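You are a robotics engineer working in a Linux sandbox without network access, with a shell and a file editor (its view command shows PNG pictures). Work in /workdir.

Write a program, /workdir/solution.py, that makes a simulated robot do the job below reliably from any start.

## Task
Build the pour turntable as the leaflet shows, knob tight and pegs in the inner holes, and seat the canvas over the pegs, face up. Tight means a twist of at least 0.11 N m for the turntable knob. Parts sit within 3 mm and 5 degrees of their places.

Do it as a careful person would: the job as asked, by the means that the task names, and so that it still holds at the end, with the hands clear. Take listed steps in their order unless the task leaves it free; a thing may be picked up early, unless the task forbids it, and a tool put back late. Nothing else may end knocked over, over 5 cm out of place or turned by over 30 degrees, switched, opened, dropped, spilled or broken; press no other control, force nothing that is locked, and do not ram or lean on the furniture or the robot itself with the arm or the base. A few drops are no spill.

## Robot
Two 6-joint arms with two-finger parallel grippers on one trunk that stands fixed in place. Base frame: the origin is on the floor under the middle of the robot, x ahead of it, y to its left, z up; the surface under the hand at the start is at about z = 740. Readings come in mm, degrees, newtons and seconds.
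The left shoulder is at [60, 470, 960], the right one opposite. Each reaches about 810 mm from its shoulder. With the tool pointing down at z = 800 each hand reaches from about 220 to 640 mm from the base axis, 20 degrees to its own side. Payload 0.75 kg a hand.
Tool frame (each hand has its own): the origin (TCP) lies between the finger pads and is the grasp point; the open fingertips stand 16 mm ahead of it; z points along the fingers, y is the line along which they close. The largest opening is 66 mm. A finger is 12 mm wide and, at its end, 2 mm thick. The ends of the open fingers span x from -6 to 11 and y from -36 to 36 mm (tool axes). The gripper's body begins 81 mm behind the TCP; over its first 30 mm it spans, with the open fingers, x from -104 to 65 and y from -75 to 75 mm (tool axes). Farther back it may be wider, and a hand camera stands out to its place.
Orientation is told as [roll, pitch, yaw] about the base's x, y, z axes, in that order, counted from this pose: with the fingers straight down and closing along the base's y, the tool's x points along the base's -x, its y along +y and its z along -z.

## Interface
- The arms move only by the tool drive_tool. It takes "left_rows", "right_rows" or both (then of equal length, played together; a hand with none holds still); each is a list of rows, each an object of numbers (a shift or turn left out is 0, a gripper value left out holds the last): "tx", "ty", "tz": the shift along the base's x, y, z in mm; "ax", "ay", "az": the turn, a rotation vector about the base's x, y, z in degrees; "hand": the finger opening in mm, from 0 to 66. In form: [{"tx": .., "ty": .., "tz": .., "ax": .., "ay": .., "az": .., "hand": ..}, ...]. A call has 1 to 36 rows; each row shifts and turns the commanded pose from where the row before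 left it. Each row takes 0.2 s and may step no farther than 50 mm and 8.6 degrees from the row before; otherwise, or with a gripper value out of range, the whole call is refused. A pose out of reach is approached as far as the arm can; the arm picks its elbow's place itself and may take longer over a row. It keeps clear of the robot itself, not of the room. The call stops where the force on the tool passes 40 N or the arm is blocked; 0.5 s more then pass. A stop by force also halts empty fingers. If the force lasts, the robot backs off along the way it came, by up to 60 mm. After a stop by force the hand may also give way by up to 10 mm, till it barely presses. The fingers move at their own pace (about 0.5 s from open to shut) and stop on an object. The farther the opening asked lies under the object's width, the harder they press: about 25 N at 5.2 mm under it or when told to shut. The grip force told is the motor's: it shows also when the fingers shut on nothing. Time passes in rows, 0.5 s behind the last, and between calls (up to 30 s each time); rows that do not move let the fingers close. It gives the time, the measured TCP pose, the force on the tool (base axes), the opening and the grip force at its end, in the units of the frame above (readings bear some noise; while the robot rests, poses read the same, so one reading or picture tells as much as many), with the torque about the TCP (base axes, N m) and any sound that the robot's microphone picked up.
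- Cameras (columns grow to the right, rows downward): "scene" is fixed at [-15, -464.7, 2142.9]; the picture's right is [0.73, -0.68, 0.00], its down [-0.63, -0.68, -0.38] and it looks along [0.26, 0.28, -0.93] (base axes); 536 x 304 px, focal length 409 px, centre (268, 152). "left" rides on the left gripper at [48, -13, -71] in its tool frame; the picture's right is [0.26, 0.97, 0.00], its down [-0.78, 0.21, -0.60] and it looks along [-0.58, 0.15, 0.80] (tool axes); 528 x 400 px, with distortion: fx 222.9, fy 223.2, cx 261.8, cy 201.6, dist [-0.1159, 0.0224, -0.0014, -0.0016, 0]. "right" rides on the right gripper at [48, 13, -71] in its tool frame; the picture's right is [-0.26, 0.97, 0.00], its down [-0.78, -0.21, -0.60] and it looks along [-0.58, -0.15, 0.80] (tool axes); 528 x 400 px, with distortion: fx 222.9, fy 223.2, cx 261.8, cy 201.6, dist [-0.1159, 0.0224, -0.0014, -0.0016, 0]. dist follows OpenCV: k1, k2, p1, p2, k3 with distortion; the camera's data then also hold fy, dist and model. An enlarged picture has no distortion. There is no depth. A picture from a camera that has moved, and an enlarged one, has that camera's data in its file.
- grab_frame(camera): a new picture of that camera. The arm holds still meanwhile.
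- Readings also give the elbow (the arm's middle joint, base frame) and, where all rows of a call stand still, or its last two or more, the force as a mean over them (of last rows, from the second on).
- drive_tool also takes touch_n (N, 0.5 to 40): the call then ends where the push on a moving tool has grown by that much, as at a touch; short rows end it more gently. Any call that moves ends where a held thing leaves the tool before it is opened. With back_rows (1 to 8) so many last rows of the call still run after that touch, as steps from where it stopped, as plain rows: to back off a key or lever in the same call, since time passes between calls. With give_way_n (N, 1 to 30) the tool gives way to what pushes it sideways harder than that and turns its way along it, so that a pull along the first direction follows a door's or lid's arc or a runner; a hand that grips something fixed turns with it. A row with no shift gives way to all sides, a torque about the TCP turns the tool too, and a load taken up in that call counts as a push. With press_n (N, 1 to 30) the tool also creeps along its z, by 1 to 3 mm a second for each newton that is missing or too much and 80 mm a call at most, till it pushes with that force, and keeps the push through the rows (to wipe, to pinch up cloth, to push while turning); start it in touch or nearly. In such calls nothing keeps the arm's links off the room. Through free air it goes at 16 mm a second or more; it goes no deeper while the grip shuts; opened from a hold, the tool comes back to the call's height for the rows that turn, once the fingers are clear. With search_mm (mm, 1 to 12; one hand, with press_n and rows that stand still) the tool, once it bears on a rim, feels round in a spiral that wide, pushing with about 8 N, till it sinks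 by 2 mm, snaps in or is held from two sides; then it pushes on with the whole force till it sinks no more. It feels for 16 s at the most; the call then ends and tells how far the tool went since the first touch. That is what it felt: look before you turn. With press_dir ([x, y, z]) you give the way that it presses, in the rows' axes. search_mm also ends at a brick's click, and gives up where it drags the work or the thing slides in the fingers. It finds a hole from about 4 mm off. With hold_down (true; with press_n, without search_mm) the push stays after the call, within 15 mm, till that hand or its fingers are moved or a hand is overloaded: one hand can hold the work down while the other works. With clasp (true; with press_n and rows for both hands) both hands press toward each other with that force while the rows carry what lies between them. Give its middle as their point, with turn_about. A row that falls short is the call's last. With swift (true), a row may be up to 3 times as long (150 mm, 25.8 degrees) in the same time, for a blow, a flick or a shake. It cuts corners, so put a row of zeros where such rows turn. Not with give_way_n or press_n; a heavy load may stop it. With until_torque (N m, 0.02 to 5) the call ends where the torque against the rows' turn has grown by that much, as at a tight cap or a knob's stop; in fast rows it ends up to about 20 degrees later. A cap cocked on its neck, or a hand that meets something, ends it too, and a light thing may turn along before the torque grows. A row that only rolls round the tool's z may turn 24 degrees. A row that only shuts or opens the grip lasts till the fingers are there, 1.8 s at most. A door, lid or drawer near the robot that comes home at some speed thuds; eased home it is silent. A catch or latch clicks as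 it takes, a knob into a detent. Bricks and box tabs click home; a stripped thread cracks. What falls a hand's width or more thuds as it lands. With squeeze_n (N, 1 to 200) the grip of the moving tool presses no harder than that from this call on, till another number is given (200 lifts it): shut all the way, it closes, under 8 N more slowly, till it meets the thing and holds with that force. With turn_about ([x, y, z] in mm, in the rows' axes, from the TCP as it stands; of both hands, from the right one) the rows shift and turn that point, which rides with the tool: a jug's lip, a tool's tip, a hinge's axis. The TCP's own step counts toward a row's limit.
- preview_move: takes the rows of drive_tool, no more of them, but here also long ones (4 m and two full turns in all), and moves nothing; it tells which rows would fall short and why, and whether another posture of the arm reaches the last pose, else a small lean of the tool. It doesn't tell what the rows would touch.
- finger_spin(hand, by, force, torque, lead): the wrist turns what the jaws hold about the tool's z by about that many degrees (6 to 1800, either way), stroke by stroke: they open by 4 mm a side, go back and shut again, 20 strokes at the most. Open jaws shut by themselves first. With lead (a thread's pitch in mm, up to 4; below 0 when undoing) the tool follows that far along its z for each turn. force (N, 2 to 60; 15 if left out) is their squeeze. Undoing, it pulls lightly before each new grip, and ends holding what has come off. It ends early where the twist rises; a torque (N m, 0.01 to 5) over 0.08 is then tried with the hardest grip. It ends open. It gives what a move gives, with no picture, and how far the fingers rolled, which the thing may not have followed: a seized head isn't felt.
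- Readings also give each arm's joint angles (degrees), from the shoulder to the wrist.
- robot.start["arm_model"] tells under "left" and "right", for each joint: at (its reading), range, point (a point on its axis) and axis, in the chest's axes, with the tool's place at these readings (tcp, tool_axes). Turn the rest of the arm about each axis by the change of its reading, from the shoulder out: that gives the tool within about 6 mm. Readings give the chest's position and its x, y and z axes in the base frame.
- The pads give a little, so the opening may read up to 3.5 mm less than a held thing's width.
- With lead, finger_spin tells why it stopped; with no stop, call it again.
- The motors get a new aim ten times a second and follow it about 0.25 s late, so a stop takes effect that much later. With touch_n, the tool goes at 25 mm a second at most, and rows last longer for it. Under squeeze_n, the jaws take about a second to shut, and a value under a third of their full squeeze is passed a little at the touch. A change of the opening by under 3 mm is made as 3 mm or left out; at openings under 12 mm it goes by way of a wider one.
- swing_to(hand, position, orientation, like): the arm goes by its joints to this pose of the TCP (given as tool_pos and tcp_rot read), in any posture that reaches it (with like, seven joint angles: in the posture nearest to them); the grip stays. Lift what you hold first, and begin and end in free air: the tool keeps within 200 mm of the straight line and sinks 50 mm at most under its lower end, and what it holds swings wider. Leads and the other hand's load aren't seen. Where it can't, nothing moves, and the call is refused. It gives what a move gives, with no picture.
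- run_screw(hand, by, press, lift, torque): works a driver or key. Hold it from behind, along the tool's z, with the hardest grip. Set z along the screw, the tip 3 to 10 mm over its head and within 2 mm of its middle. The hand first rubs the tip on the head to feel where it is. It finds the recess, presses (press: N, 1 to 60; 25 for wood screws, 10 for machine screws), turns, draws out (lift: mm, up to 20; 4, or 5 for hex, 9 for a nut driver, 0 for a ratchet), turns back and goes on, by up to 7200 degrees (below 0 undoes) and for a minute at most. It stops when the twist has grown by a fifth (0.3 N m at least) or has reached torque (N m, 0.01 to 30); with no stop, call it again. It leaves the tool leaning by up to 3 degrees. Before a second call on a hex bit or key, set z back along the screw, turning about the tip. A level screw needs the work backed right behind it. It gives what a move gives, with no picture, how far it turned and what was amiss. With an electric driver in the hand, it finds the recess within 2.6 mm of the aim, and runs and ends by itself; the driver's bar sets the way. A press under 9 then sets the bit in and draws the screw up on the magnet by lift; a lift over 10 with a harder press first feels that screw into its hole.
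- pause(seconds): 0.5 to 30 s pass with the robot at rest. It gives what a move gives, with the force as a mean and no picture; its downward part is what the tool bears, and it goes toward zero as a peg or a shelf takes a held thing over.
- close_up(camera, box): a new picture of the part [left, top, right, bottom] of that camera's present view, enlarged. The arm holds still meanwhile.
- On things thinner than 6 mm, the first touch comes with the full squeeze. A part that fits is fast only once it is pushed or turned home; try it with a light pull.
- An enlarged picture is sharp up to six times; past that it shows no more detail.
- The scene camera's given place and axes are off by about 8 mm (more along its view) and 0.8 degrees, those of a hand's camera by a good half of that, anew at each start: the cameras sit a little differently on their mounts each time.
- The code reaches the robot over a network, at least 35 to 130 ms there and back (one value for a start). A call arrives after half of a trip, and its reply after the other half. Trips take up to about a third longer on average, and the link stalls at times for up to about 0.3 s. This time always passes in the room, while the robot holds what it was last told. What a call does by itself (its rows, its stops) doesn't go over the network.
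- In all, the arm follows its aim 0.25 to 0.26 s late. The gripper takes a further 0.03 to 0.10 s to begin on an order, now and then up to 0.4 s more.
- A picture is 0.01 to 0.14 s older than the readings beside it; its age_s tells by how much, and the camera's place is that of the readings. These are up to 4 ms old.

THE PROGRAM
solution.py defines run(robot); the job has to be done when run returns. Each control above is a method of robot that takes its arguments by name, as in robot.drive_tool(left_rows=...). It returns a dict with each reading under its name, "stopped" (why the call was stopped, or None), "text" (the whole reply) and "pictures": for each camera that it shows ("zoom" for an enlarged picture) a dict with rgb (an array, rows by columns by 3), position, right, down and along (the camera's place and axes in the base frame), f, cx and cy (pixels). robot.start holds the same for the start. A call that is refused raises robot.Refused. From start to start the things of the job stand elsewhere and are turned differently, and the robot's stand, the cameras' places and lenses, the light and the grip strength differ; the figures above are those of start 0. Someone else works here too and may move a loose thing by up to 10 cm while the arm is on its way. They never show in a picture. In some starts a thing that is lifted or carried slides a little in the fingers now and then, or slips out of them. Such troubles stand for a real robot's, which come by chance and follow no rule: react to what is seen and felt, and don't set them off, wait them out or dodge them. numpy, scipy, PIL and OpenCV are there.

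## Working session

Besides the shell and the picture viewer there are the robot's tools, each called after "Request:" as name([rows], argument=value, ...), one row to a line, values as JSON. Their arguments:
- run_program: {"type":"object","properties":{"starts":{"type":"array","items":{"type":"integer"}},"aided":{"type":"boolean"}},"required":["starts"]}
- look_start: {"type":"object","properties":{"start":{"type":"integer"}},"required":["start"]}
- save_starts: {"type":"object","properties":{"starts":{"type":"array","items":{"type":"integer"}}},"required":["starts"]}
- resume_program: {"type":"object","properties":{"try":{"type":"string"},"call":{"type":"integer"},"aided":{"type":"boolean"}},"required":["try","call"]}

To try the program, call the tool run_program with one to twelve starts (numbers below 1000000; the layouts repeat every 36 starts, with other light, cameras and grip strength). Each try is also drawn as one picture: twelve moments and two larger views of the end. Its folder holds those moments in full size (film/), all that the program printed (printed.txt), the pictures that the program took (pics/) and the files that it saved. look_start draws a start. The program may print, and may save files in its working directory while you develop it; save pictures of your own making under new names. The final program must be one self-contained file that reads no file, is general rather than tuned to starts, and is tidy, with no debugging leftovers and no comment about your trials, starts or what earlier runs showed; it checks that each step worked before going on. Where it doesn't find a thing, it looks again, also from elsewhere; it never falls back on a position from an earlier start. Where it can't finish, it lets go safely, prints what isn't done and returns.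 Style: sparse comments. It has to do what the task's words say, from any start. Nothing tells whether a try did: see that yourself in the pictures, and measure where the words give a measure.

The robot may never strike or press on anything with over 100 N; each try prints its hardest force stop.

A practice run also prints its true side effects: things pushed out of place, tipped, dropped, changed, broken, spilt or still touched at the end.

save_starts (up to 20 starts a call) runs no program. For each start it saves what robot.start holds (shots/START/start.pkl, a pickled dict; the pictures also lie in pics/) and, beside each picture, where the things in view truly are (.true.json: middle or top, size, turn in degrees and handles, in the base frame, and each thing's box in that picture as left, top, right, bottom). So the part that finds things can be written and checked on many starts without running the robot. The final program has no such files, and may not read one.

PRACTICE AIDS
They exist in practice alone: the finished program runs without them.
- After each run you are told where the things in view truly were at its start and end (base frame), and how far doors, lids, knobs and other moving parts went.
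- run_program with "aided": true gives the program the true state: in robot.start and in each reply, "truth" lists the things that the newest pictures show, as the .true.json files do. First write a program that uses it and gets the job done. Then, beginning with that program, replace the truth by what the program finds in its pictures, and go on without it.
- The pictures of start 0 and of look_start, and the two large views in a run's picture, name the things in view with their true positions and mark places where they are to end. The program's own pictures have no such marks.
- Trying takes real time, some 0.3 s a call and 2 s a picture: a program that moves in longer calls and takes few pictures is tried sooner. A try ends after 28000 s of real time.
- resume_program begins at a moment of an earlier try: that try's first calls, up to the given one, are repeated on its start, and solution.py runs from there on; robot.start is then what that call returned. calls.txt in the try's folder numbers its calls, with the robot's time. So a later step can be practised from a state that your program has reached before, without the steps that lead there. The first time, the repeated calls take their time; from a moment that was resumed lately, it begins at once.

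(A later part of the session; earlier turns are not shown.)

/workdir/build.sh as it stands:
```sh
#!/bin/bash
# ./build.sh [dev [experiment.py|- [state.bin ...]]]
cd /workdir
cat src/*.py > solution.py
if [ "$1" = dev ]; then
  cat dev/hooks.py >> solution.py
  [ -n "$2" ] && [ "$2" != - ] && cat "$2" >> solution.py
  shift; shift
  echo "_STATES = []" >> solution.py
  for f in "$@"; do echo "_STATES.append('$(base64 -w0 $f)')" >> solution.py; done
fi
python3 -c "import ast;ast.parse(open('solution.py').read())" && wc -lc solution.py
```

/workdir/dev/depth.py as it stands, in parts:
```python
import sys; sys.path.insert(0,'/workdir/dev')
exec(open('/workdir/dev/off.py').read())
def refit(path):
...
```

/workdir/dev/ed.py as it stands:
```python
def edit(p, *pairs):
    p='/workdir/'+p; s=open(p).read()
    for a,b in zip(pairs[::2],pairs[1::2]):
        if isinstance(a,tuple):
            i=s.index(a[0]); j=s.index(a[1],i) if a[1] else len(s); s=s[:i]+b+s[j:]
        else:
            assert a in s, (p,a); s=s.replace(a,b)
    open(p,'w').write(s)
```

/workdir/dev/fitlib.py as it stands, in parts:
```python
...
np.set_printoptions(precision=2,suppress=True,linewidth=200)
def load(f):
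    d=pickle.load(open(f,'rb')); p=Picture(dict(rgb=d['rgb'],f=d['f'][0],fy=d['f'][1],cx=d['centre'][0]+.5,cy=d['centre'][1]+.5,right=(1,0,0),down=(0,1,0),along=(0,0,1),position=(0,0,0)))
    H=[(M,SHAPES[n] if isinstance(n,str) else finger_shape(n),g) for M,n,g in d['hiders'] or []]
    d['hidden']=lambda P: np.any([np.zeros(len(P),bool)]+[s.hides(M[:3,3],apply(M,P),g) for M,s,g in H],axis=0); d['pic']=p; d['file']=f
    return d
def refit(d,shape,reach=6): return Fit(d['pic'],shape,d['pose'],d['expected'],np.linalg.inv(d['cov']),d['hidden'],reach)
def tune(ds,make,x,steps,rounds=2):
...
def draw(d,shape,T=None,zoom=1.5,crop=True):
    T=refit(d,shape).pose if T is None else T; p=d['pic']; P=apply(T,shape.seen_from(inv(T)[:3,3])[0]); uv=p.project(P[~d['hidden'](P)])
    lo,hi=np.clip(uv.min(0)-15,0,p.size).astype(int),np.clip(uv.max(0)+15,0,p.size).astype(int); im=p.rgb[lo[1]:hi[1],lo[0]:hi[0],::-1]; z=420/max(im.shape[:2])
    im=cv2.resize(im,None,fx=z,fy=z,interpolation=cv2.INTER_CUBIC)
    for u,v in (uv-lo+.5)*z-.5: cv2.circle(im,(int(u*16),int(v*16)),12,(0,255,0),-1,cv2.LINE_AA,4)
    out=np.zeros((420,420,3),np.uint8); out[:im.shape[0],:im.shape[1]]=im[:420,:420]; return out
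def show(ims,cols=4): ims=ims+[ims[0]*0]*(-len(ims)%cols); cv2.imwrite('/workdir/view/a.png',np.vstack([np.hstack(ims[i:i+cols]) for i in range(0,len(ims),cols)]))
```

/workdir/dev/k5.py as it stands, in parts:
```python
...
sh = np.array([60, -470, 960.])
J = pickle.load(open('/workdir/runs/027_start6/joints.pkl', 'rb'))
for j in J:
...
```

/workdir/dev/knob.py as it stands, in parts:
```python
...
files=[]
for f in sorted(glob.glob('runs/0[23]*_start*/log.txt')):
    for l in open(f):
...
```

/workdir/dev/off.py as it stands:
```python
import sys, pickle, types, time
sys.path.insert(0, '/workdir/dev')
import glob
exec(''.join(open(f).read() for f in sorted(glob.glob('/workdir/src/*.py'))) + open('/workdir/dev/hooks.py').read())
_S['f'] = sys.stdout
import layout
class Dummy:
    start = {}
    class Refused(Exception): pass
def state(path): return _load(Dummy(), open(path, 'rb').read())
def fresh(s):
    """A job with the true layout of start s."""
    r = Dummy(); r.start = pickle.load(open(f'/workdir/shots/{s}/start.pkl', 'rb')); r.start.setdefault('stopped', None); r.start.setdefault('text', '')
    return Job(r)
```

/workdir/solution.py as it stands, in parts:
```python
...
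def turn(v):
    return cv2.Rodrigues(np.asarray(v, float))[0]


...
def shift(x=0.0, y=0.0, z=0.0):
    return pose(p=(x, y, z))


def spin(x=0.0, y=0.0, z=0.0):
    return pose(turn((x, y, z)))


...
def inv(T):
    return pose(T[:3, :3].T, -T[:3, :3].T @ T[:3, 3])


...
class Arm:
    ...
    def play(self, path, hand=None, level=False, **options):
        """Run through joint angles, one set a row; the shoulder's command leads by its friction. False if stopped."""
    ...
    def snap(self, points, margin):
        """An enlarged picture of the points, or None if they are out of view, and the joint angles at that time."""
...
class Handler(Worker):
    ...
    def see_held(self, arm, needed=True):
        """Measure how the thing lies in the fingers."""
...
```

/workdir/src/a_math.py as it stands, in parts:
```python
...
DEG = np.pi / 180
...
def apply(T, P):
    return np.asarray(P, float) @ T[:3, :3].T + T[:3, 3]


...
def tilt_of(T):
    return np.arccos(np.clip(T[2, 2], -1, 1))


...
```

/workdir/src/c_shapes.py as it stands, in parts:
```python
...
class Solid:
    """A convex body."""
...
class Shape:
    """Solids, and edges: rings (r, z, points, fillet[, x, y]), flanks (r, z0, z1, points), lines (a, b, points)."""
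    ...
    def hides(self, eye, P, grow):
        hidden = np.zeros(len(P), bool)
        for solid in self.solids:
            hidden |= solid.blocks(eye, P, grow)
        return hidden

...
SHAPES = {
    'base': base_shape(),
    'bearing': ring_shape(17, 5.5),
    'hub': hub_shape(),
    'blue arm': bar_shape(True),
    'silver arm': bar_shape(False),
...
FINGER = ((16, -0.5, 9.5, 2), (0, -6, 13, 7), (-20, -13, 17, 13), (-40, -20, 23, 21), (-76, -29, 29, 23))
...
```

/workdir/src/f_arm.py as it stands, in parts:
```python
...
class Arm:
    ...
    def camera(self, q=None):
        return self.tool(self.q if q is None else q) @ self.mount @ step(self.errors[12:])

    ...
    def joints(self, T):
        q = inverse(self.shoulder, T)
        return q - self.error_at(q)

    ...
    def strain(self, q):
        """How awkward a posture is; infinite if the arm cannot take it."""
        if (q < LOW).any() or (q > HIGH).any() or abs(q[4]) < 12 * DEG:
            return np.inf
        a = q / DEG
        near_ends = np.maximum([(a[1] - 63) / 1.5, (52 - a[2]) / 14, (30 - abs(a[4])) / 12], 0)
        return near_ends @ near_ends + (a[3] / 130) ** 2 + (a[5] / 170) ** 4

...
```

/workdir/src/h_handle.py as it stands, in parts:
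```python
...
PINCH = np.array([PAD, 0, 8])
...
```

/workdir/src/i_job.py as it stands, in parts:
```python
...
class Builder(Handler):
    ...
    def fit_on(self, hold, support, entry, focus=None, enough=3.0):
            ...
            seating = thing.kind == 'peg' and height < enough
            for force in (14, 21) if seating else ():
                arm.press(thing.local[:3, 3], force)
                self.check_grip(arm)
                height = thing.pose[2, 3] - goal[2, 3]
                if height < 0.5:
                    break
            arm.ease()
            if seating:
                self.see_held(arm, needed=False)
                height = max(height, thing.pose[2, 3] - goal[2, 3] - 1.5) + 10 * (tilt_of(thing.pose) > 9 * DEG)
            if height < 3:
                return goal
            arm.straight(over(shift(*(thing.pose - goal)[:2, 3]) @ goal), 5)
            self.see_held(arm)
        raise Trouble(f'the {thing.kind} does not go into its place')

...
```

View /tmp/m.png

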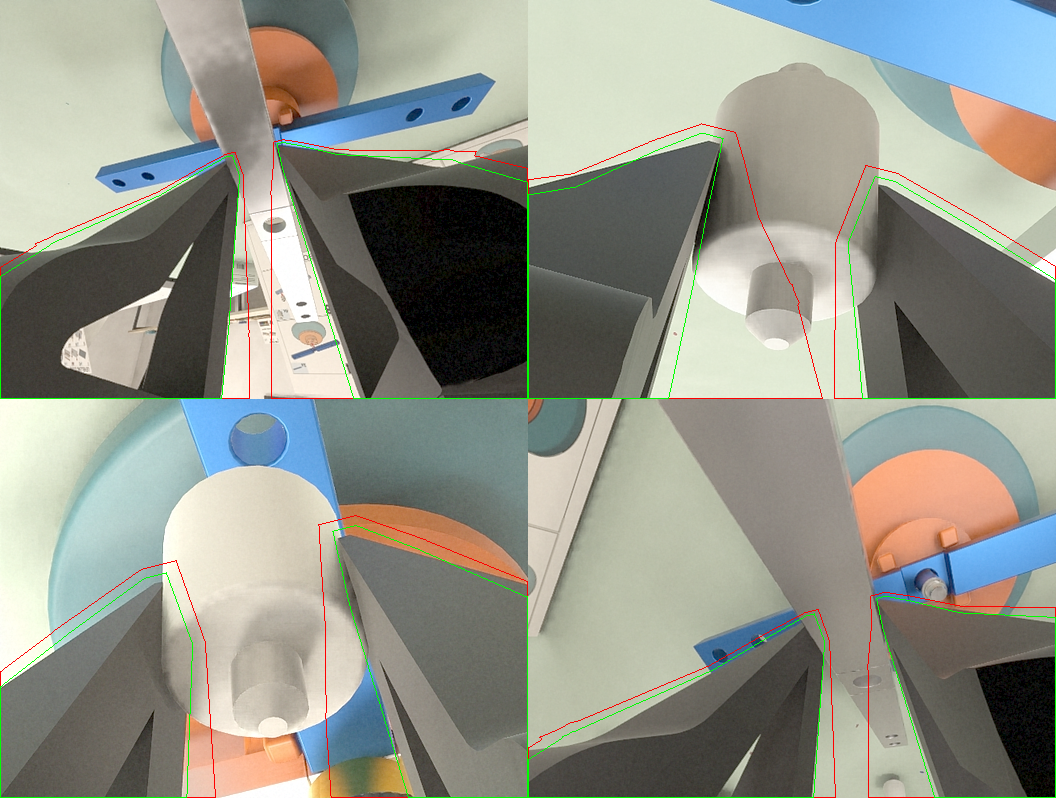

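```bash
cd /workdir && cat > /tmp/t21.py <<'EOF'
exec(open('/workdir/dev/off.py').read())
locate = _locate
src = open('/workdir/dev/fitlib.py').read(); exec(src[src.index('def load'):])
import re, os
@functools.lru_cache(None)
def shape2(width):
    return Shape([Solid([(x, s * (width / 2 + y), z) for z, x0, x1, thick in FINGER[i:i + 2]
                         for x in (x0, x1) for y in (0.5 + 0.08 * (16 - z), thick)]) for s in (-1, 1) for i in range(4)])
res = collections.defaultdict(list)
for run in sorted(glob.glob('/workdir/runs/05[03]_*'))[int(sys.argv[1])::2]:
    J = {(r[0], r[1]): r[3] for r in pickle.load(open(run + '/joints.pkl', 'rb'))}
    job = state(sorted(glob.glob(run + '/state_*.bin'))[-1])
    for l in open(run + '/log.txt'):
        m = re.match(r'\s*(\d+)\s+see (.) (.*?) share ([\d.]+) .* err \[(.*?)\].* tilt (\S+)/(\d+) moved', l)
        if not m or m[3] == 'canvas': continue
        n, kind = int(m[1]), m[3]; arm = job.left if m[2] == 'l' else job.right
        q = J[max(k for k in J if k[1] == arm.side and k[0] <= n)]; C = arm.camera(q)
        d = load(f"{run}/ov/{n:04d}_{kind.replace(' ', '')}.pkl")
        H = [(M, SHAPES[k], g) if isinstance(k, str) else (M, shape2(k), float(sys.argv[2])) for M, k, g in d['hiders']]
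        hidden = lambda P: np.any([s.hides(M[:3, 3], apply(M, P), g) for M, s, g in H], axis=0)
        f = locate(d['pic'], SHAPES[kind], d['expected'], d['cov'], hidden)
        if f is None: print('none', run, n); continue
        res[kind].append((d['share'], f.share, f.count, tilt_of(C @ d['pose']) / DEG - int(m[7]), tilt_of(C @ f.pose) / DEG - int(m[7]), *(C @ f.pose - C @ d['pose'])[:3, 3], float(m[5].split()[2])))
pickle.dump(dict(res), open(f'/tmp/r21_{sys.argv[1]}.pkl', 'wb'))
EOF
cat > /tmp/t22.py <<'EOF'
import pickle, numpy as np
np.set_printoptions(precision=2, suppress=True, linewidth=200)
A, B = (pickle.load(open(f'/tmp/r21_{i}.pkl', 'rb')) for i in (0, 1))
for k in A:
    r = np.array(A[k] + B[k]); rms = lambda v: np.sqrt((v ** 2).mean())
    print(f'{k:11s} n={len(r)} share old med/p5 {np.median(r[:,0]):.2f}/{np.percentile(r[:,0],5):.2f} new {np.median(r[:,1]):.2f}/{np.percentile(r[:,1],5):.2f} min {r[:,1].min():.2f} pts {np.median(r[:,2]):.0f} tilt rms old {rms(r[:,3]):.2f} new {rms(r[:,4]):.2f} max {np.abs(r[:,3]).max():.1f}/{np.abs(r[:,4]).max():.1f} moved xy rms {rms(np.hypot(r[:,5], r[:,6])):.2f} z err std old {r[:,8].std():.2f} new {(r[:,8]+r[:,7]).std():.2f}')
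EOF
(OMP_NUM_THREADS=1 python3 /tmp/t21.py 0 0.6 & OMP_NUM_THREADS=1 python3 /tmp/t21.py 1 0.6; wait) && python3 /tmp/t22.py
```

```text
silver arm  n=52 share old med/p5 0.85/0.79 new 0.83/0.73 min 0.40 pts 200 tilt rms old 1.12 new 1.85 max 3.2/12.4 moved xy rms 0.95 z err std old 0.90 new 0.83
bearing     n=49 share old med/p5 0.96/0.93 new 0.96/0.93 min 0.91 pts 113 tilt rms old 0.38 new 0.38 max 0.8/0.8 moved xy rms 0.02 z err std old 0.86 new 0.86
hub         n=46 share old med/p5 0.86/0.80 new 0.86/0.81 min 0.81 pts 200 tilt rms old 0.34 new 0.34 max 0.7/0.7 moved xy rms 0.01 z err std old 0.69 new 0.69
blue arm    n=52 share old med/p5 0.90/0.81 new 0.87/0.80 min 0.78 pts 217 tilt rms old 1.52 new 1.27 max 5.2/5.2 moved xy rms 0.29 z err std old 0.66 new 0.63
collar      n=50 share old med/p5 0.98/0.96 new 0.97/0.96 min 0.94 pts 117 tilt rms old 25.28 new 25.29 max 178.7/178.8 moved xy rms 0.03 z err std old 0.66 new 0.66
knob        n=62 share old med/p5 0.85/0.79 new 0.76/0.72 min 0.68 pts 127 tilt rms old 0.65 new 0.58 max 1.5/1.2 moved xy rms 0.26 z err std old 0.99 new 0.99
peg         n=304 share old med/p5 0.91/0.85 new 0.92/0.87 min 0.81 pts 89 tilt rms old 0.53 new 0.51 max 4.0/3.8 moved xy rms 0.21 z err std old 1.06 new 1.05
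```

```bash
cd /workdir && python3 - <<'EOF'
import pickle, numpy as np
np.set_printoptions(precision=2, suppress=True, linewidth=200)
A, B = (pickle.load(open(f'/tmp/r21_{i}.pkl', 'rb')) for i in (0, 1))
for k in ('silver arm', 'blue arm'):
    r = np.array(A[k] + B[k]); print(k); print(r[(np.abs(r[:,3]) > 2) | (np.abs(r[:,4]) > 2) | (np.hypot(r[:,5], r[:,6]) > 0.7) | (r[:,1] < 0.76)])
EOF
grep -hE "see . (blue|silver) arm.*moved" runs/05[03]_*/log.txt | awk '{for(i=1;i<=NF;i++) if($i=="tilt"){split($(i+1),a,"/"); if (a[1]-a[2]>2.5||a[2]-a[1]>2.5) print}}' | cut -c1-150
```

```text
silver arm
[[  0.82   0.71 159.     1.72   1.97   0.09  -0.08   0.09   1.5 ]
 [  0.79   0.4  172.    -0.11  12.42  -3.99   2.76  -2.99   1.8 ]
 [  0.82   0.82 209.     2.11   0.52   1.98  -0.39  -1.54   1.3 ]
 [  0.94   0.82 210.    -2.46  -0.81   1.47  -0.71  -1.79   0.6 ]
 [  0.83   0.84 211.     1.79   1.01  -0.38  -0.71   0.21   0.7 ]
 [  0.85   0.67 216.    -0.3    0.23   0.45  -1.52   1.38  -0.9 ]
 [  0.83   0.78 212.    -0.82  -0.23   0.59  -0.67  -0.32   0.4 ]
 [  0.85   0.75 208.    -1.11  -0.44  -0.38   0.05  -0.24   0.5 ]
 [  0.89   0.85 200.     0.26  -0.37   1.01  -0.9   -0.86   0.9 ]
 [  0.85   0.74 199.    -3.19  -0.48  -2.02   1.42   1.75  -1.8 ]
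 [  0.89   0.88 197.    -2.31   1.26  -0.27   0.39   1.13  -2.  ]]
blue arm
[[  0.8    0.78 213.    -5.13  -4.83  -0.31  -0.    -0.49   0.8 ]
 [  0.82   0.8  213.    -5.16  -5.17  -0.11  -0.09  -0.2    1.6 ]
 [  0.83   0.86 207.    -4.4   -1.42  -0.78  -0.09  -0.71   1.  ]
 [  0.8    0.8  207.    -4.7   -4.51  -0.25  -0.03  -0.18   0.8 ]
 [  0.86   0.84 231.    -2.15  -0.45  -0.31  -0.4   -0.39   1.2 ]]
 318   see r blue arm share 0.80 n 175 d 120 off 0.5 err [5.9 4.7 0.8] yaw 1.0 tilt 1.9/7 moved [ 1.3 -1.  -0.6 -0.1 -0.4  0.3]
 320   see r blue arm share 0.82 n 178 d 120 off 0.3 err [6.2 9.3 1.6] yaw 1.1 tilt 0.9/6 moved [ 0.6  0.  -0.1 -0.   0.3 -0.2]
 325  see r silver arm share 0.85 n 48 d 110 off 8.7 err [ 2.3 -2.4 -1.8] yaw 0.0 tilt 12.7/16 moved [ -0.4 -12.6   0.2   4.8  -0.5   7.2]
 222   see r blue arm share 0.83 n 69 d 124 off 1.8 err [4.2 0.8 1. ] yaw 0.6 tilt 2.6/7 moved [ 2.1 -1.1 -0.3  1.7 -0.2 -0.5]
 224   see r blue arm share 0.80 n 69 d 124 off 0.1 err [3.5 0.7 0.8] yaw 0.8 tilt 0.3/5 moved [ 0.2 -0.  -0.1 -0.   0.1  0. ]
```

```bash
cd /workdir && cat > /tmp/t23.py <<'EOF'
exec(open('/workdir/dev/fitlib.py').read())
import re
@functools.lru_cache(None)
def shape2(width):
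    return Shape([Solid([(x, s * (width / 2 + y), z) for z, x0, x1, thick in FINGER[i:i + 2]
                         for x in (x0, x1) for y in (0.5 + 0.08 * (16 - z), thick)]) for s in (-1, 1) for i in range(4)])
ims = []
for run in sorted(glob.glob('/workdir/runs/05[03]_*')):
    for l in open(run + '/log.txt'):
        m = re.match(r'\s*(\d+)\s+see (.) (silver arm|blue arm) share (0.79|0.80|0.85) .* err \[(.*?)\].* tilt (\S+)/(\d+) moved', l)
        if not m: continue
        d = load(f"{run}/ov/{int(m[1]):04d}_{m[3].replace(' ', '')}.pkl")
        H = [(M, SHAPES[k], g) if isinstance(k, str) else (M, shape2(k), 0.6) for M, k, g in d['hiders']]
        d['hidden'] = lambda P: np.any([s.hides(M[:3, 3], apply(M, P), g) for M, s, g in H], axis=0)
        f = locate(d['pic'], SHAPES[m[3]], d['expected'], d['cov'], d['hidden'])
        if f.share < 0.7 or abs(float(m[6]) - int(m[7])) > 4: print(run, l[:140], f.share); ims.append(draw(d, SHAPES[m[3]], f.pose))
show(ims[:6], 3)
EOF
python3 /tmp/t23.py
```

```text
/workdir/runs/050_start112  318   see r blue arm share 0.80 n 175 d 120 off 0.5 err [5.9 4.7 0.8] yaw 1.0 tilt 1.9/7 moved [ 1.3 -1.  -0.6 -0.1 -0.4  0.3]
 0.7801014110430962
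/workdir/runs/050_start118  299  see r silver arm share 0.79 n 69 d 132 off 3.5 err [-0.2  2.6  1.8] yaw 0.7 tilt 6.4/7 moved [-0.8  5.8 -0.1 -1.5  0.  -3.3]
 0.3997492614418025
/workdir/runs/053_start144  302  see l silver arm share 0.85 n 122 d 122 off 0.5 err [ 7.3 -3.8 -0.9] yaw -0.3 tilt 0.7/1 moved [-0.2 -0.1  0.1 -0.4  0.  -0.2]
 0.6704325471326994
/workdir/runs/053_start164  224   see r blue arm share 0.80 n 69 d 124 off 0.1 err [3.5 0.7 0.8] yaw 0.8 tilt 0.3/5 moved [ 0.2 -0.  -0.1 -0.   0.1  0. ]
 0.795079430484913
```

View /workdir/view/a.png

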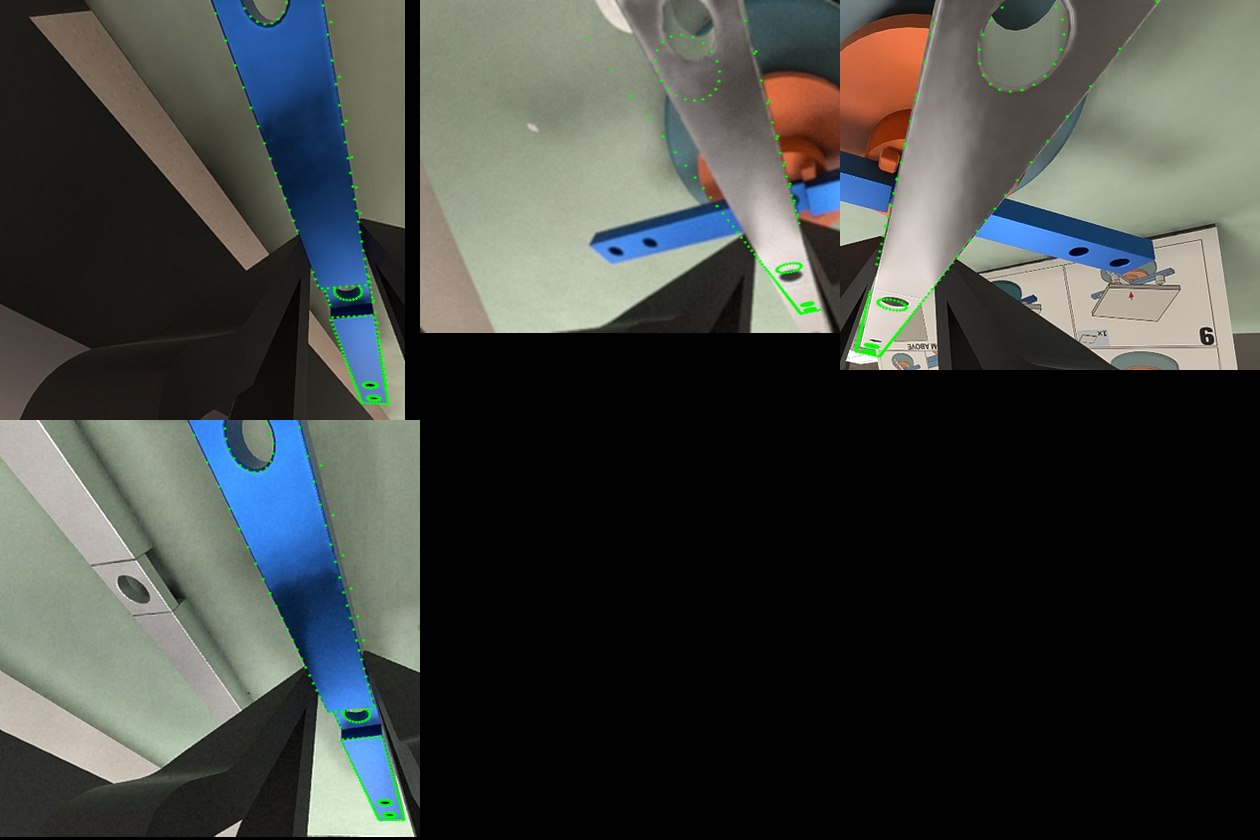

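```bash
cd /workdir && cat > /tmp/e.py <<'EOF'
exec(open('/workdir/dev/ed.py').read())
edit('src/i_job.py',
"""            if seating:
                self.see_held(arm, needed=False)
""",
"""            if seating or 'arm' in thing.kind and height < enough:  # these can give way in the fingers
                self.see_held(arm, needed=False)
""")
edit('src/f_arm.py',
"""(52 - a[2]) / 14, (30 - abs(a[4])) / 12], 0)""",
"""(52 - a[2]) / 14, (abs(a[3]) - 152) / 7, (30 - abs(a[4])) / 12], 0)""")
EOF
python3 /tmp/e.py && ./build.sh && sed -n 1,74p src/a_math.py && cat src/d_survey.py && python3 - <<'EOF'
import ast, re, collections
src = open('/workdir/solution.py').read(); tree = ast.parse(src)
names = collections.Counter(re.findall(r'[A-Za-z_]\w*', src))
for n in ast.walk(tree):
    if isinstance(n, (ast.FunctionDef, ast.ClassDef)) and names[n.name] < 2: print('unused', n.name)
    if isinstance(n, (ast.Name)) and isinstance(n.ctx, ast.Store) and names[n.id] < 2: print('unused var', n.id, n.lineno)
    if isinstance(n, ast.Attribute) and isinstance(n.ctx, ast.Store) and names[n.attr] < 2: print('unused attr', n.attr)
    if isinstance(n, ast.alias) and names[(n.asname or n.name).split('.')[0]] < 2: print('unused import', n.name)
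    if isinstance(n, ast.FunctionDef):
        body = {m.id for m in ast.walk(n) if isinstance(m, ast.Name) and isinstance(m.ctx, ast.Load)}
        for a in n.args.args:
            if a.arg not in body and a.arg != 'self': print('unused arg', n.name, a.arg)
        for m in ast.walk(n):
            if isinstance(m, ast.Name) and isinstance(m.ctx, ast.Store) and m.id not in body and m.id != '_': print('unused local', n.name, m.id)
print(max(map(len, src.split('\n'))), sum(len(l) > 130 for l in src.split('\n')))
EOF
```

```text
  2403 121633 solution.py
"""Build the pour turntable and seat the canvas on its pegs.

Lengths are in mm and angles in radians. Poses are 4x4 matrices; a part's origin is the middle of its underside.
"""
import collections
import contextlib
import functools
import itertools

import cv2
import numpy as np
from scipy.spatial import ConvexHull
from scipy.spatial.transform import Rotation

TABLE = 740.0
DEG = np.pi / 180
UP = np.array([0.0, 0.0, 1.0])


class Trouble(Exception):
    """A step did not work out."""


# ---------------------------------------------------------------- poses

def turn(v):
    return cv2.Rodrigues(np.asarray(v, float))[0]


def rotvec(R):
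    return Rotation.from_matrix(R).as_rotvec()


def pose(R=np.eye(3), p=(0, 0, 0)):
    T = np.eye(4)
    T[:3, :3], T[:3, 3] = R, p
    return T


def shift(x=0.0, y=0.0, z=0.0):
    return pose(p=(x, y, z))


def spin(x=0.0, y=0.0, z=0.0):
    return pose(turn((x, y, z)))


def step(x):
    return pose(turn(x[:3]), x[3:])


def gap(A, B):
    """The step that leads from pose A to pose B."""
    D = inv(A) @ B
    return np.r_[rotvec(D[:3, :3]), D[:3, 3]]


def between(A, B, n):
    return [A @ step(gap(A, B) * t) for t in np.linspace(0, 1, n)]


def inv(T):
    return pose(T[:3, :3].T, -T[:3, :3].T @ T[:3, 3])


def apply(T, P):
    return np.asarray(P, float) @ T[:3, :3].T + T[:3, 3]


def axes_pose(right, down, along, p):
    U, _, V = np.linalg.svd(np.array([right, down, along], float).T)
    return pose(U @ V, p)




# ---------------------------------------------------------------- finding things on the table

CELL, CORNER, MAP_SIZE, MAP_Z = 2.0, np.array([150.0, -760.0]), (375, 690), TABLE + 12
# Log red and log blue over green, counted from the table's colour.
COLOURS = {'table': (0, 0), 'blue': (-0.27, 0.19), 'orange': (0.85, -0.5), 'brass': (0.3, -0.7),
           'gleam': (0.06, -0.25), 'wood': (0.39, -0.24), 'grey': (0.09, 0.13)}
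# Colour, length, width (none if round) and height of what shows from above.
LOOKS = {'canvas': ('white', 203, 203, 60), 'base': ('blue', 160, 0, 15), 'hub': ('orange', 110, 0, 8),
         'blue arm': ('blue', 260, 21, 9), 'silver arm': ('white', 260, 21, 10), 'rack': ('wood', 200, 32, 12),
         'collar': ('brass', 26, 0, 9), 'knob': ('dark', 35, 0, 9), 'bearing': ('white', 34, 0, 11),
         'peg': ('white', 24, 0, 24)}


def tones(rgb):
    """Colour and brightness against the table's, or None where no table shows."""
    log = np.log(cv2.GaussianBlur(rgb.astype(np.float32), (0, 0), 0.8) + 3)
    red, blue, light = log[..., 0] - log[..., 1], log[..., 2] - log[..., 1], log.max(2)
    table = (np.abs(red + blue + 0.26) < 0.14) & (np.abs(red + 0.03) < 0.2) & (light > 4)
    if table.mean() < 0.05:
        return None
    out = np.dstack([red, blue, light])
    return out - np.median(out[table], axis=0)


def patch(length, width, yaw, reach, x=0.0):
    u, v = np.mgrid[-reach:reach + 1, -reach:reach + 1] * CELL
    u, v = u * np.cos(yaw) + v * np.sin(yaw) - x, v * np.cos(yaw) - u * np.sin(yaw)
    inside = np.minimum(length / 2 - np.abs(u), width / 2 - np.abs(v)) if width else length / 2 - np.hypot(u, v)
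    return np.clip(inside / CELL + 0.5, 0, 1).astype(np.float32)


def mean_over(image, area):
    return cv2.filter2D(image, -1, area / area.sum(), borderType=cv2.BORDER_CONSTANT)


class TableMap:
    """The table from above, sorted by colour, made of pictures that were taken from one place."""

    def __init__(self, pictures, camera):
        self.eye = camera[:3, 3]
        xy = np.moveaxis(np.indices(MAP_SIZE), 0, -1) * CELL + CORNER
        self.points = np.dstack([xy, np.full(MAP_SIZE, MAP_Z)])
        tone, self.seen = np.zeros(MAP_SIZE + (3,), np.float32), np.zeros(MAP_SIZE, bool)
        C = apply(inv(camera), self.points)
        for picture in pictures:
            uv, toned = picture.project(C), tones(picture.rgb)
            if toned is not None:
                inside = picture.holds(uv, 1) & (C[..., 2] > 1)
                tone[inside] = cv2.remap(toned, uv.astype(np.float32), None, cv2.INTER_LINEAR)[inside]
                self.seen |= inside
        nearest = np.argmin([norm(tone[..., :2] - colour) for colour in COLOURS.values()], axis=0)
        self.light = np.ascontiguousarray(tone[..., 2])
        masks = {name: nearest == k for k, name in enumerate(COLOURS)}
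        masks['dark'] = (masks['grey'] | masks['table']) & (self.light < -0.42)
        masks['white'] = masks['grey'] & (self.light > -0.3)
        masks['table'] &= ~masks['dark'] & self.seen
        masks['orange'] |= masks['wood']
        masks['brass'] |= masks['gleam'] & (self.light > -0.1)
        top = cv2.findNonZero(cv2.morphologyEx(masks['table'].astype(np.uint8), cv2.MORPH_OPEN, np.ones((15, 15))))
        if top is not None:
            self.seen &= cv2.fillConvexPoly(np.zeros(MAP_SIZE, np.uint8), cv2.convexHull(top), 1) > 0
        self.masks = {name: (mask & self.seen).astype(np.float32) for name, mask in masks.items()}

    def covered_by(self, shape, T, grow):
        P = apply(inv(T), self.points[::2, ::2].reshape(-1, 3))
        eye = apply(inv(T), self.eye)
        near = norm(np.cross(unit(P - eye), eye)) < shape.radius + grow
        covered = np.zeros(len(P), np.uint8)
        covered[near] = shape.hides(eye, P[near] + (P[near] - eye) * 11 / (self.eye[2] - MAP_Z), grow)
        return cv2.resize(covered.reshape(self.points[::2, ::2].shape[:2]), MAP_SIZE[::-1]) > 0

    def blank(self, shape, T, grow=4.0, ground=True):
        """Leave out what a known thing covers."""
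        self.wipe(self.covered_by(shape, T, grow), ground)

    def blank_clutter(self):
        """Leave out everything big that is still there."""
        other = (self.seen & (self.masks['table'] == 0) & (self.masks['wood'] == 0)).astype(np.uint8)
        big = cv2.morphologyEx(other, cv2.MORPH_OPEN, cv2.getStructuringElement(cv2.MORPH_ELLIPSE, (37, 37)))
        self.wipe(cv2.dilate(big, np.ones((21, 21))) > 0, False)

    def wipe(self, covered, ground):
        for name, mask in self.masks.items():
            mask[covered] = ground and name == 'table'
        self.seen[covered] &= ground

    def pose_at(self, score, yaw, height):
        i, j = np.unravel_index(score.argmax(), score.shape)
        p = self.eye + (self.points[i, j] - self.eye) * (self.eye[2] - TABLE - height) / (self.eye[2] - MAP_Z)
        return shift(p[0], p[1], TABLE) @ spin(z=yaw)

    def leaflet(self):
        """The pose of the middle of the leaflet's front edge."""
        other = (self.seen & (self.masks['table'] == 0)).astype(np.float32)
        best = (0.6, None)
        for yaw in np.arange(-24, 25, 3) * DEG:
            inside = patch(40, 420, yaw, 125, 20)
            score = (mean_over(other, inside) - 0.5 * mean_over(other, patch(16, 420, yaw, 125, -8))
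                     - 0.5 * mean_over(other, patch(40, 470, yaw, 125, 20) - inside)) * (self.points[..., 0] > 450)
            if score.max() > best[0]:
                best = (score.max(), self.pose_at(score, yaw, 3))
        return best[1]

    def find(self, kind, stretch=1.0):
        """Score and pose of the best match for that kind of thing."""
        colour, length, width, height = LOOKS[kind]
        scale = (self.eye[2] - MAP_Z) / (self.eye[2] - TABLE - height)
        length, width, mask = length * scale * stretch, width * scale, self.masks[colour]
        reach, rim = int(np.hypot(length, width) / 2 / CELL) + 9, 44 if kind == 'canvas' else 20
        yaws = [0] if not width else np.arange(-45, 45, 3) if width == length else np.arange(-90, 90, 3)
        best = (0, None)
        for yaw in np.array(yaws) * DEG:
            inside = patch(length, width, yaw, reach)
            around = patch(length + rim, width and width + rim, yaw, reach) - inside
            score = mean_over(mask, inside) + mean_over(self.seen - mask, around) - 1
            if 'arm' in kind:  # a part of it that does not show lies under something else
                score -= mean_over(self.masks['table'], patch(length - 8, width - 8, yaw, reach))
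            if kind == 'bearing':
                bore = patch(8, 0, 0, reach)
                depth = mean_over(self.light, inside - patch(14, 0, 0, reach)) - mean_over(self.light, bore)
                score = (score + 0.1) * np.clip(depth / 0.35, 0, 1)
            if length < 50:
                ground = self.masks['table'] + self.masks['wood']
                score *= np.clip(mean_over(ground, patch(length + 40, 0, 0, reach + 5) - np.pad(inside, 5)) / 0.55, 0, 1)
            if score.max() > best[0]:
                best = (score.max(), self.pose_at(score, yaw, height))
        return best

    def find_on_top(self, kind, others, centre):
        """Find a thing that may lie on others, which are given by colour, shape and pose, around a centre."""
        colour, length = LOOKS[kind][:2]
        mask = self.masks[colour] * (norm(self.points[..., :2] - centre[:2]) < 110 + length)
        for look, shape, T in others:
            if look == colour:
                mask[self.covered_by(shape, T, 2.0)] = 0.4 * ('arm' in kind)
        self.masks[colour], self.masks['table'] = mask, np.float32(mask == 0)
        stretches = (0.65, 0.8, 1, 1.15) if 'arm' in kind else (1, 1.2)
        score, T = max((self.find(kind, stretch) for stretch in stretches), key=lambda match: match[0])
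        return T if score > 0.25 else None

    def take(self, kind):
        """Find a thing and leave it out from then on."""
        score, T = self.find(kind)
        if score < (0.27 if kind in ('peg', 'collar') else 0.45):
            return None
        if kind == 'canvas':
            T = T @ shift(z=CANVAS_REST)
        if kind != 'rack':
            self.blank(SHAPES[kind], T, 5.0 if kind in ('peg', 'canvas') else 3.0)
        return T
unused arg camera q
unused arg twists q
unused local see_fingers q
132 3
```

```bash
cd /workdir && grep -n "picture, q = arm.snap" src/*.py && awk 'length>130{print FILENAME": "FNR": "$0}' src/*.py && cat build.sh && wc -l src/*.py
```

```text
src/g_worker.py:138:        picture, q = arm.snap(points, 2.5 * np.sqrt(np.diag(cov_at(*guesses[0]))[3:].max()) + 3)
src/g_worker.py:195:        picture, q = arm.snap(apply(arm.pose, shape.P), 12)
src/g_worker.py:357:                picture, q = arm.snap(np.array([(u, v, TABLE) for u in range(150, 800, 50) for v in range(-700, 600, 50)]), 0)
src/g_worker.py: 72:             aside = [T @ shift(z=-d) for d in (45, 90)] + [shift(*45 * turn((0, 0, a))[:, 0]) @ T for a in np.arange(8) * np.pi / 4]
src/h_handle.py: 165:         swung = [arm.pose @ shift(*PINCH) @ spin(y=a * DEG) @ shift(*-PINCH) @ thing.local for a in (0, 12, -12, 24, -24, 36, -36)]
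src/i_job.py: 340:         arm.play([arm.joints(shift(z=-a / 360) @ start @ spin(z=-a * DEG) @ inv(knob.local)) for a in range(8, 273, 8)], level=True)
#!/bin/bash
# ./build.sh [dev [experiment.py|- [state.bin ...]]]
cd /workdir
cat src/*.py > solution.py
if [ "$1" = dev ]; then
  cat dev/hooks.py >> solution.py
  [ -n "$2" ] && [ "$2" != - ] && cat "$2" >> solution.py
  shift; shift
  echo "_STATES = []" >> solution.py
  for f in "$@"; do echo "_STATES.append('$(base64 -w0 $f)')" >> solution.py; done
fi
python3 -c "import ast;ast.parse(open('solution.py').read())" && wc -lc solution.py
   137 src/a_math.py
   139 src/b_vision.py
   193 src/c_shapes.py
   152 src/d_survey.py
   152 src/e_world.py
   249 src/f_arm.py
   428 src/g_worker.py
   293 src/h_handle.py
   445 src/i_job.py
   215 src/j_canvas.py
  2403 total
```

```bash
cd /workdir && sed -n 66,78p src/g_worker.py && echo ... && sed -n 130,215p src/g_worker.py && echo ... && sed -n 160,170p src/h_handle.py && echo ... && sed -n 334,344p src/i_job.py
```

```text
                    if worst > limit:
                        return worst
            return worst

        def way_out(end):
            T = arm.tool(end)
            aside = [T @ shift(z=-d) for d in (45, 90)] + [shift(*45 * turn((0, 0, a))[:, 0]) @ T for a in np.arange(8) * np.pi / 4]
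            return min([end, *map(arm.joints, aside)], key=lambda out: lack([end, out, raised(out, 910)]))

        best = (np.inf, None)
        for direct in (True, False):
            if best[0] > 4:
                first, last = (start, q) if direct else (way_out(start), way_out(q))
...
            cov = turned_cov(T[:3, :3], sigma)
            if held:
                return turned_cov(thing.local[:3, :3], sigma)
            if thing.mark and thing.mark.views:
                cov += turned_cov(T[:3, :3], np.sqrt(np.diag(thing.mark.cov)[3:].max()) * np.array([0, 0, 0, 1, 1, 0]))
            return cov + self.world.doubt(arm, arm.q, T)

        points = np.vstack([apply(T, thing.shape.P if focus is None else focus) for T, _ in guesses])
        picture, q = arm.snap(points, 2.5 * np.sqrt(np.diag(cov_at(*guesses[0]))[3:].max()) + 3)
        if picture is None:
            return None
        if thing.kind == 'canvas':
            picture.soften(2)
        C, hidden, best = arm.camera() if held else arm.camera(q), self.hider(arm, q, thing), None
        for T, sigma in guesses:
            fit = locate(picture, thing.shape, inv(C) @ T, cov_at(T, sigma), hidden)
            if fit:
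                on_edge = is_lying(T) and thing.kind != 'peg' and not held and not (thing.checked and is_lying(thing.pose))
                fit.share += -0.1 if on_edge else 0.09 * (thing.kind == 'knob')  # the knob's fluted rim never fits closely
                fit.share -= max(60 - fit.count, 0) / 100 * (thing.mark is not None and not thing.checked and len(guesses) > 1)
                if 'arm' in thing.kind and thing.mark and not (thing.checked and not on_edge):
                    fit.share -= 0.5 * (abs(unit(inv(fit.pose)[:3, 3])[2]) < 0.2)  # edge-on, it would fit any straight line
                if best is None or fit.share > best.share + 0.02:
                    best = fit
            if best and best.share > 0.8:
                break
        if best is None or best.share < enough:
            return None
        if not held and is_lying(C @ best.pose) and thing.kind in ('peg', 'knob'):  # its two ends look much alike
            ends = (best.pose, best.pose @ shift(z=thing.shape.high[2] + 0.4) @ spin(x=np.pi))
            fits = [locate(picture, thing.shape, T, np.diag(spread(1.5, 1.5, 1.5, 1.5) ** 2), hidden) for T in ends]
            if all(fits) and fits[1].share > fits[0].share:
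                best = fits[1]
        ray = np.r_[0, 0, 0, inv(best.pose)[:3, 3]] * (0.002 + 0.2 / thing.shape.radius)
        noise = np.diag(spread(0.2, 0.2, 0.3, 0.3) ** 2) + np.outer(ray, ray)
        info = np.linalg.solve(np.eye(6) + best.info @ noise, best.info)
        return Sight(C @ best.pose, best.share, q, best.pose, info)

    def learn(self, arm, thing, sight, anew=False):
        """Add a view of a thing on the table to all others."""
        doubt = np.diag(self.world.doubt(arm, sight.q, thing.pose) + thing.mark.cov)[3:].max()
        off = gap(thing.pose, sight.pose)
        if self.is_perched(thing, sight.pose):
            thing.rest(sight.pose, spread(20, 60, 60, 20))
        elif anew or norm(off[:3]) > 5 * DEG or norm(off[3:]) > 3 + 3 * np.sqrt(doubt) or thing.kind == 'peg':
            thing.rest(self.resting(thing, sight.pose))
        self.world.add_view(thing.mark, arm, sight.q, sight.seen, sight.info)
        self.world.adjust()
        thing.checked = True

    @staticmethod
    def resting(thing, T):
        """The pose made level and set down on what bears it."""
        if is_lying(T):
            return laid(thing, apply(T, (0, 0, thing.shape.high[2] / 2))[:2], top_toward(T))
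        heights = {'peg': (0, 5), 'canvas': (CANVAS_REST,)}.get(thing.kind, (0,))
        return shift(*T[:2, 3], TABLE + min(heights, key=lambda z: abs(T[2, 3] - TABLE - z))) @ spin(z=yaw_of(T))

    def is_perched(self, thing, T):
        """Whether a thing at pose T lies or leans on something other than the table."""
        return thing.kind in LOOSE and apply(T - self.resting(thing, T), (0, 0, thing.shape.high[2] / 2))[2] > 7

    def see_fingers(self, arm, enough):
        """Fit the fingers' edges, which tells where the camera sits on the hand."""
        shape = finger_edges(arm.width)
        picture, q = arm.snap(apply(arm.pose, shape.P), 12)
        T = arm.pose
        J = World.slopes(arm, arm.q, T)[:, -6:]
        fit = locate(picture, shape, inv(arm.camera()) @ T, J @ np.diag(arm.sigma[-6:] ** 2) @ J.T,
                     lambda P: np.zeros(len(P), bool))
        if fit and fit.share > enough:
            noise = np.diag(spread(1, 1, 0.2, 0.4) ** 2)
            self.world.finger_views.append((arm, fit.pose, np.linalg.solve(np.eye(6) + fit.info @ noise, fit.info)))
            self.world.adjust()

    def shows(self, arm, q, thing, focus=None):
        """The share of a thing's edges that the camera would see from a posture."""
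        into = inv(arm.camera(q)) @ thing.pose
        P = apply(into, thing.shape.seen_from(inv(into)[:3, 3])[0][::4] if focus is None else focus)
        return np.mean(~self.hider(arm, q, thing)(P) & (np.abs(P[:, :2]) < P[:, 2:] * (1.1, 0.85)).all(1))

    def viewpoints(self, arm, thing, distance, focus=None, slant=32):
        """Postures, with their costs, from which the camera sees the thing well."""
        bodies, found = self.world.bodies(), []
        for yaw, lean, off in itertools.product(range(0, 360, 30), (-30, -15, 0, 18), (28, 44, 60)):
            R, sight = facing(yaw * DEG, lean * DEG), np.array([-np.sin(off * DEG), 0.1 * arm.side, np.cos(off * DEG)])
...

    def see_held(self, arm, needed=True):
        """Measure how the thing lies in the fingers."""
        self.check_grip(arm)
        thing, sigma = arm.held, np.array([0.7 * DEG, 2.5 * DEG, 1 * DEG, 1, 0.3, 1])
        swung = [arm.pose @ shift(*PINCH) @ spin(y=a * DEG) @ shift(*-PINCH) @ thing.local for a in (0, 12, -12, 24, -24, 36, -36)]
        sight = self.see(arm, thing, sigma, enough=0.78) or self.see(arm, thing, None, [(T, 2.5 * sigma) for T in swung])
        if sight:
            thing.local = inv(arm.pose) @ sight.pose
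        elif needed:
            raise Trouble(f'the {thing.kind} cannot be made out in the fingers')
...
        """Set the knob on the spindle and give it most of a turn."""
        knob, base, arm = self.part['knob'], self.part['base'], self.right
        hold = self.fetch(knob, lambda: self.seats('knob'), [arm], 35)
        goal = min((T for _, T in self.seats('knob')), key=lambda T: abs(arm.joints(T @ inv(knob.local))[5] + 135 * DEG))
        goal = self.fit_on(hold._replace(goal=goal), base, 0)
        start = arm.tool(arm.want) @ knob.local
        arm.play([arm.joints(shift(z=-a / 360) @ start @ spin(z=-a * DEG) @ inv(knob.local)) for a in range(8, 273, 8)], level=True)
        knob.fix(base, shift(z=goal[2, 3] - TABLE))
        arm.held = None
        arm.fingers(46)
```

```bash
cd /workdir && python3 - <<'E'
exec(open('/workdir/dev/ed.py').read())
edit('src/g_worker.py',
"        picture, q = arm.snap(apply(arm.pose, shape.P), 12)", "        picture, _ = arm.snap(apply(arm.pose, shape.P), 12)",
"            aside = [T @ shift(z=-d) for d in (45, 90)] + [shift(*45 * turn((0, 0, a))[:, 0]) @ T for a in np.arange(8) * np.pi / 4]\n",
"            aside = [T @ shift(z=-d) for d in (45, 90)]\n            aside += [shift(*45 * turn((0, 0, a))[:, 0]) @ T for a in np.arange(8) * np.pi / 4]\n")
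edit('src/h_handle.py',
"        swung = [arm.pose @ shift(*PINCH) @ spin(y=a * DEG) @ shift(*-PINCH) @ thing.local for a in (0, 12, -12, 24, -24, 36, -36)]\n",
"        swings = np.radians([0, 12, -12, 24, -24, 36, -36])\n        swung = [arm.pose @ shift(*PINCH) @ spin(y=a) @ shift(*-PINCH) @ thing.local for a in swings]\n")
edit('src/i_job.py',
"        arm.play([arm.joints(shift(z=-a / 360) @ start @ spin(z=-a * DEG) @ inv(knob.local)) for a in range(8, 273, 8)], level=True)\n",
"        helix = [shift(z=-a / 360) @ start @ spin(z=-a * DEG) for a in range(8, 273, 8)]\n        arm.play([arm.joints(T @ inv(knob.local)) for T in helix], level=True)\n")
E
./build.sh && awk 'length>130' solution.py; python3 -m pyflakes solution.py 2>&1 | head; grep -c "truth" solution.py; grep -n "open(" solution.py
```

```text
  2406 121717 solution.py
python3.13: No module named pyflakes
0
```

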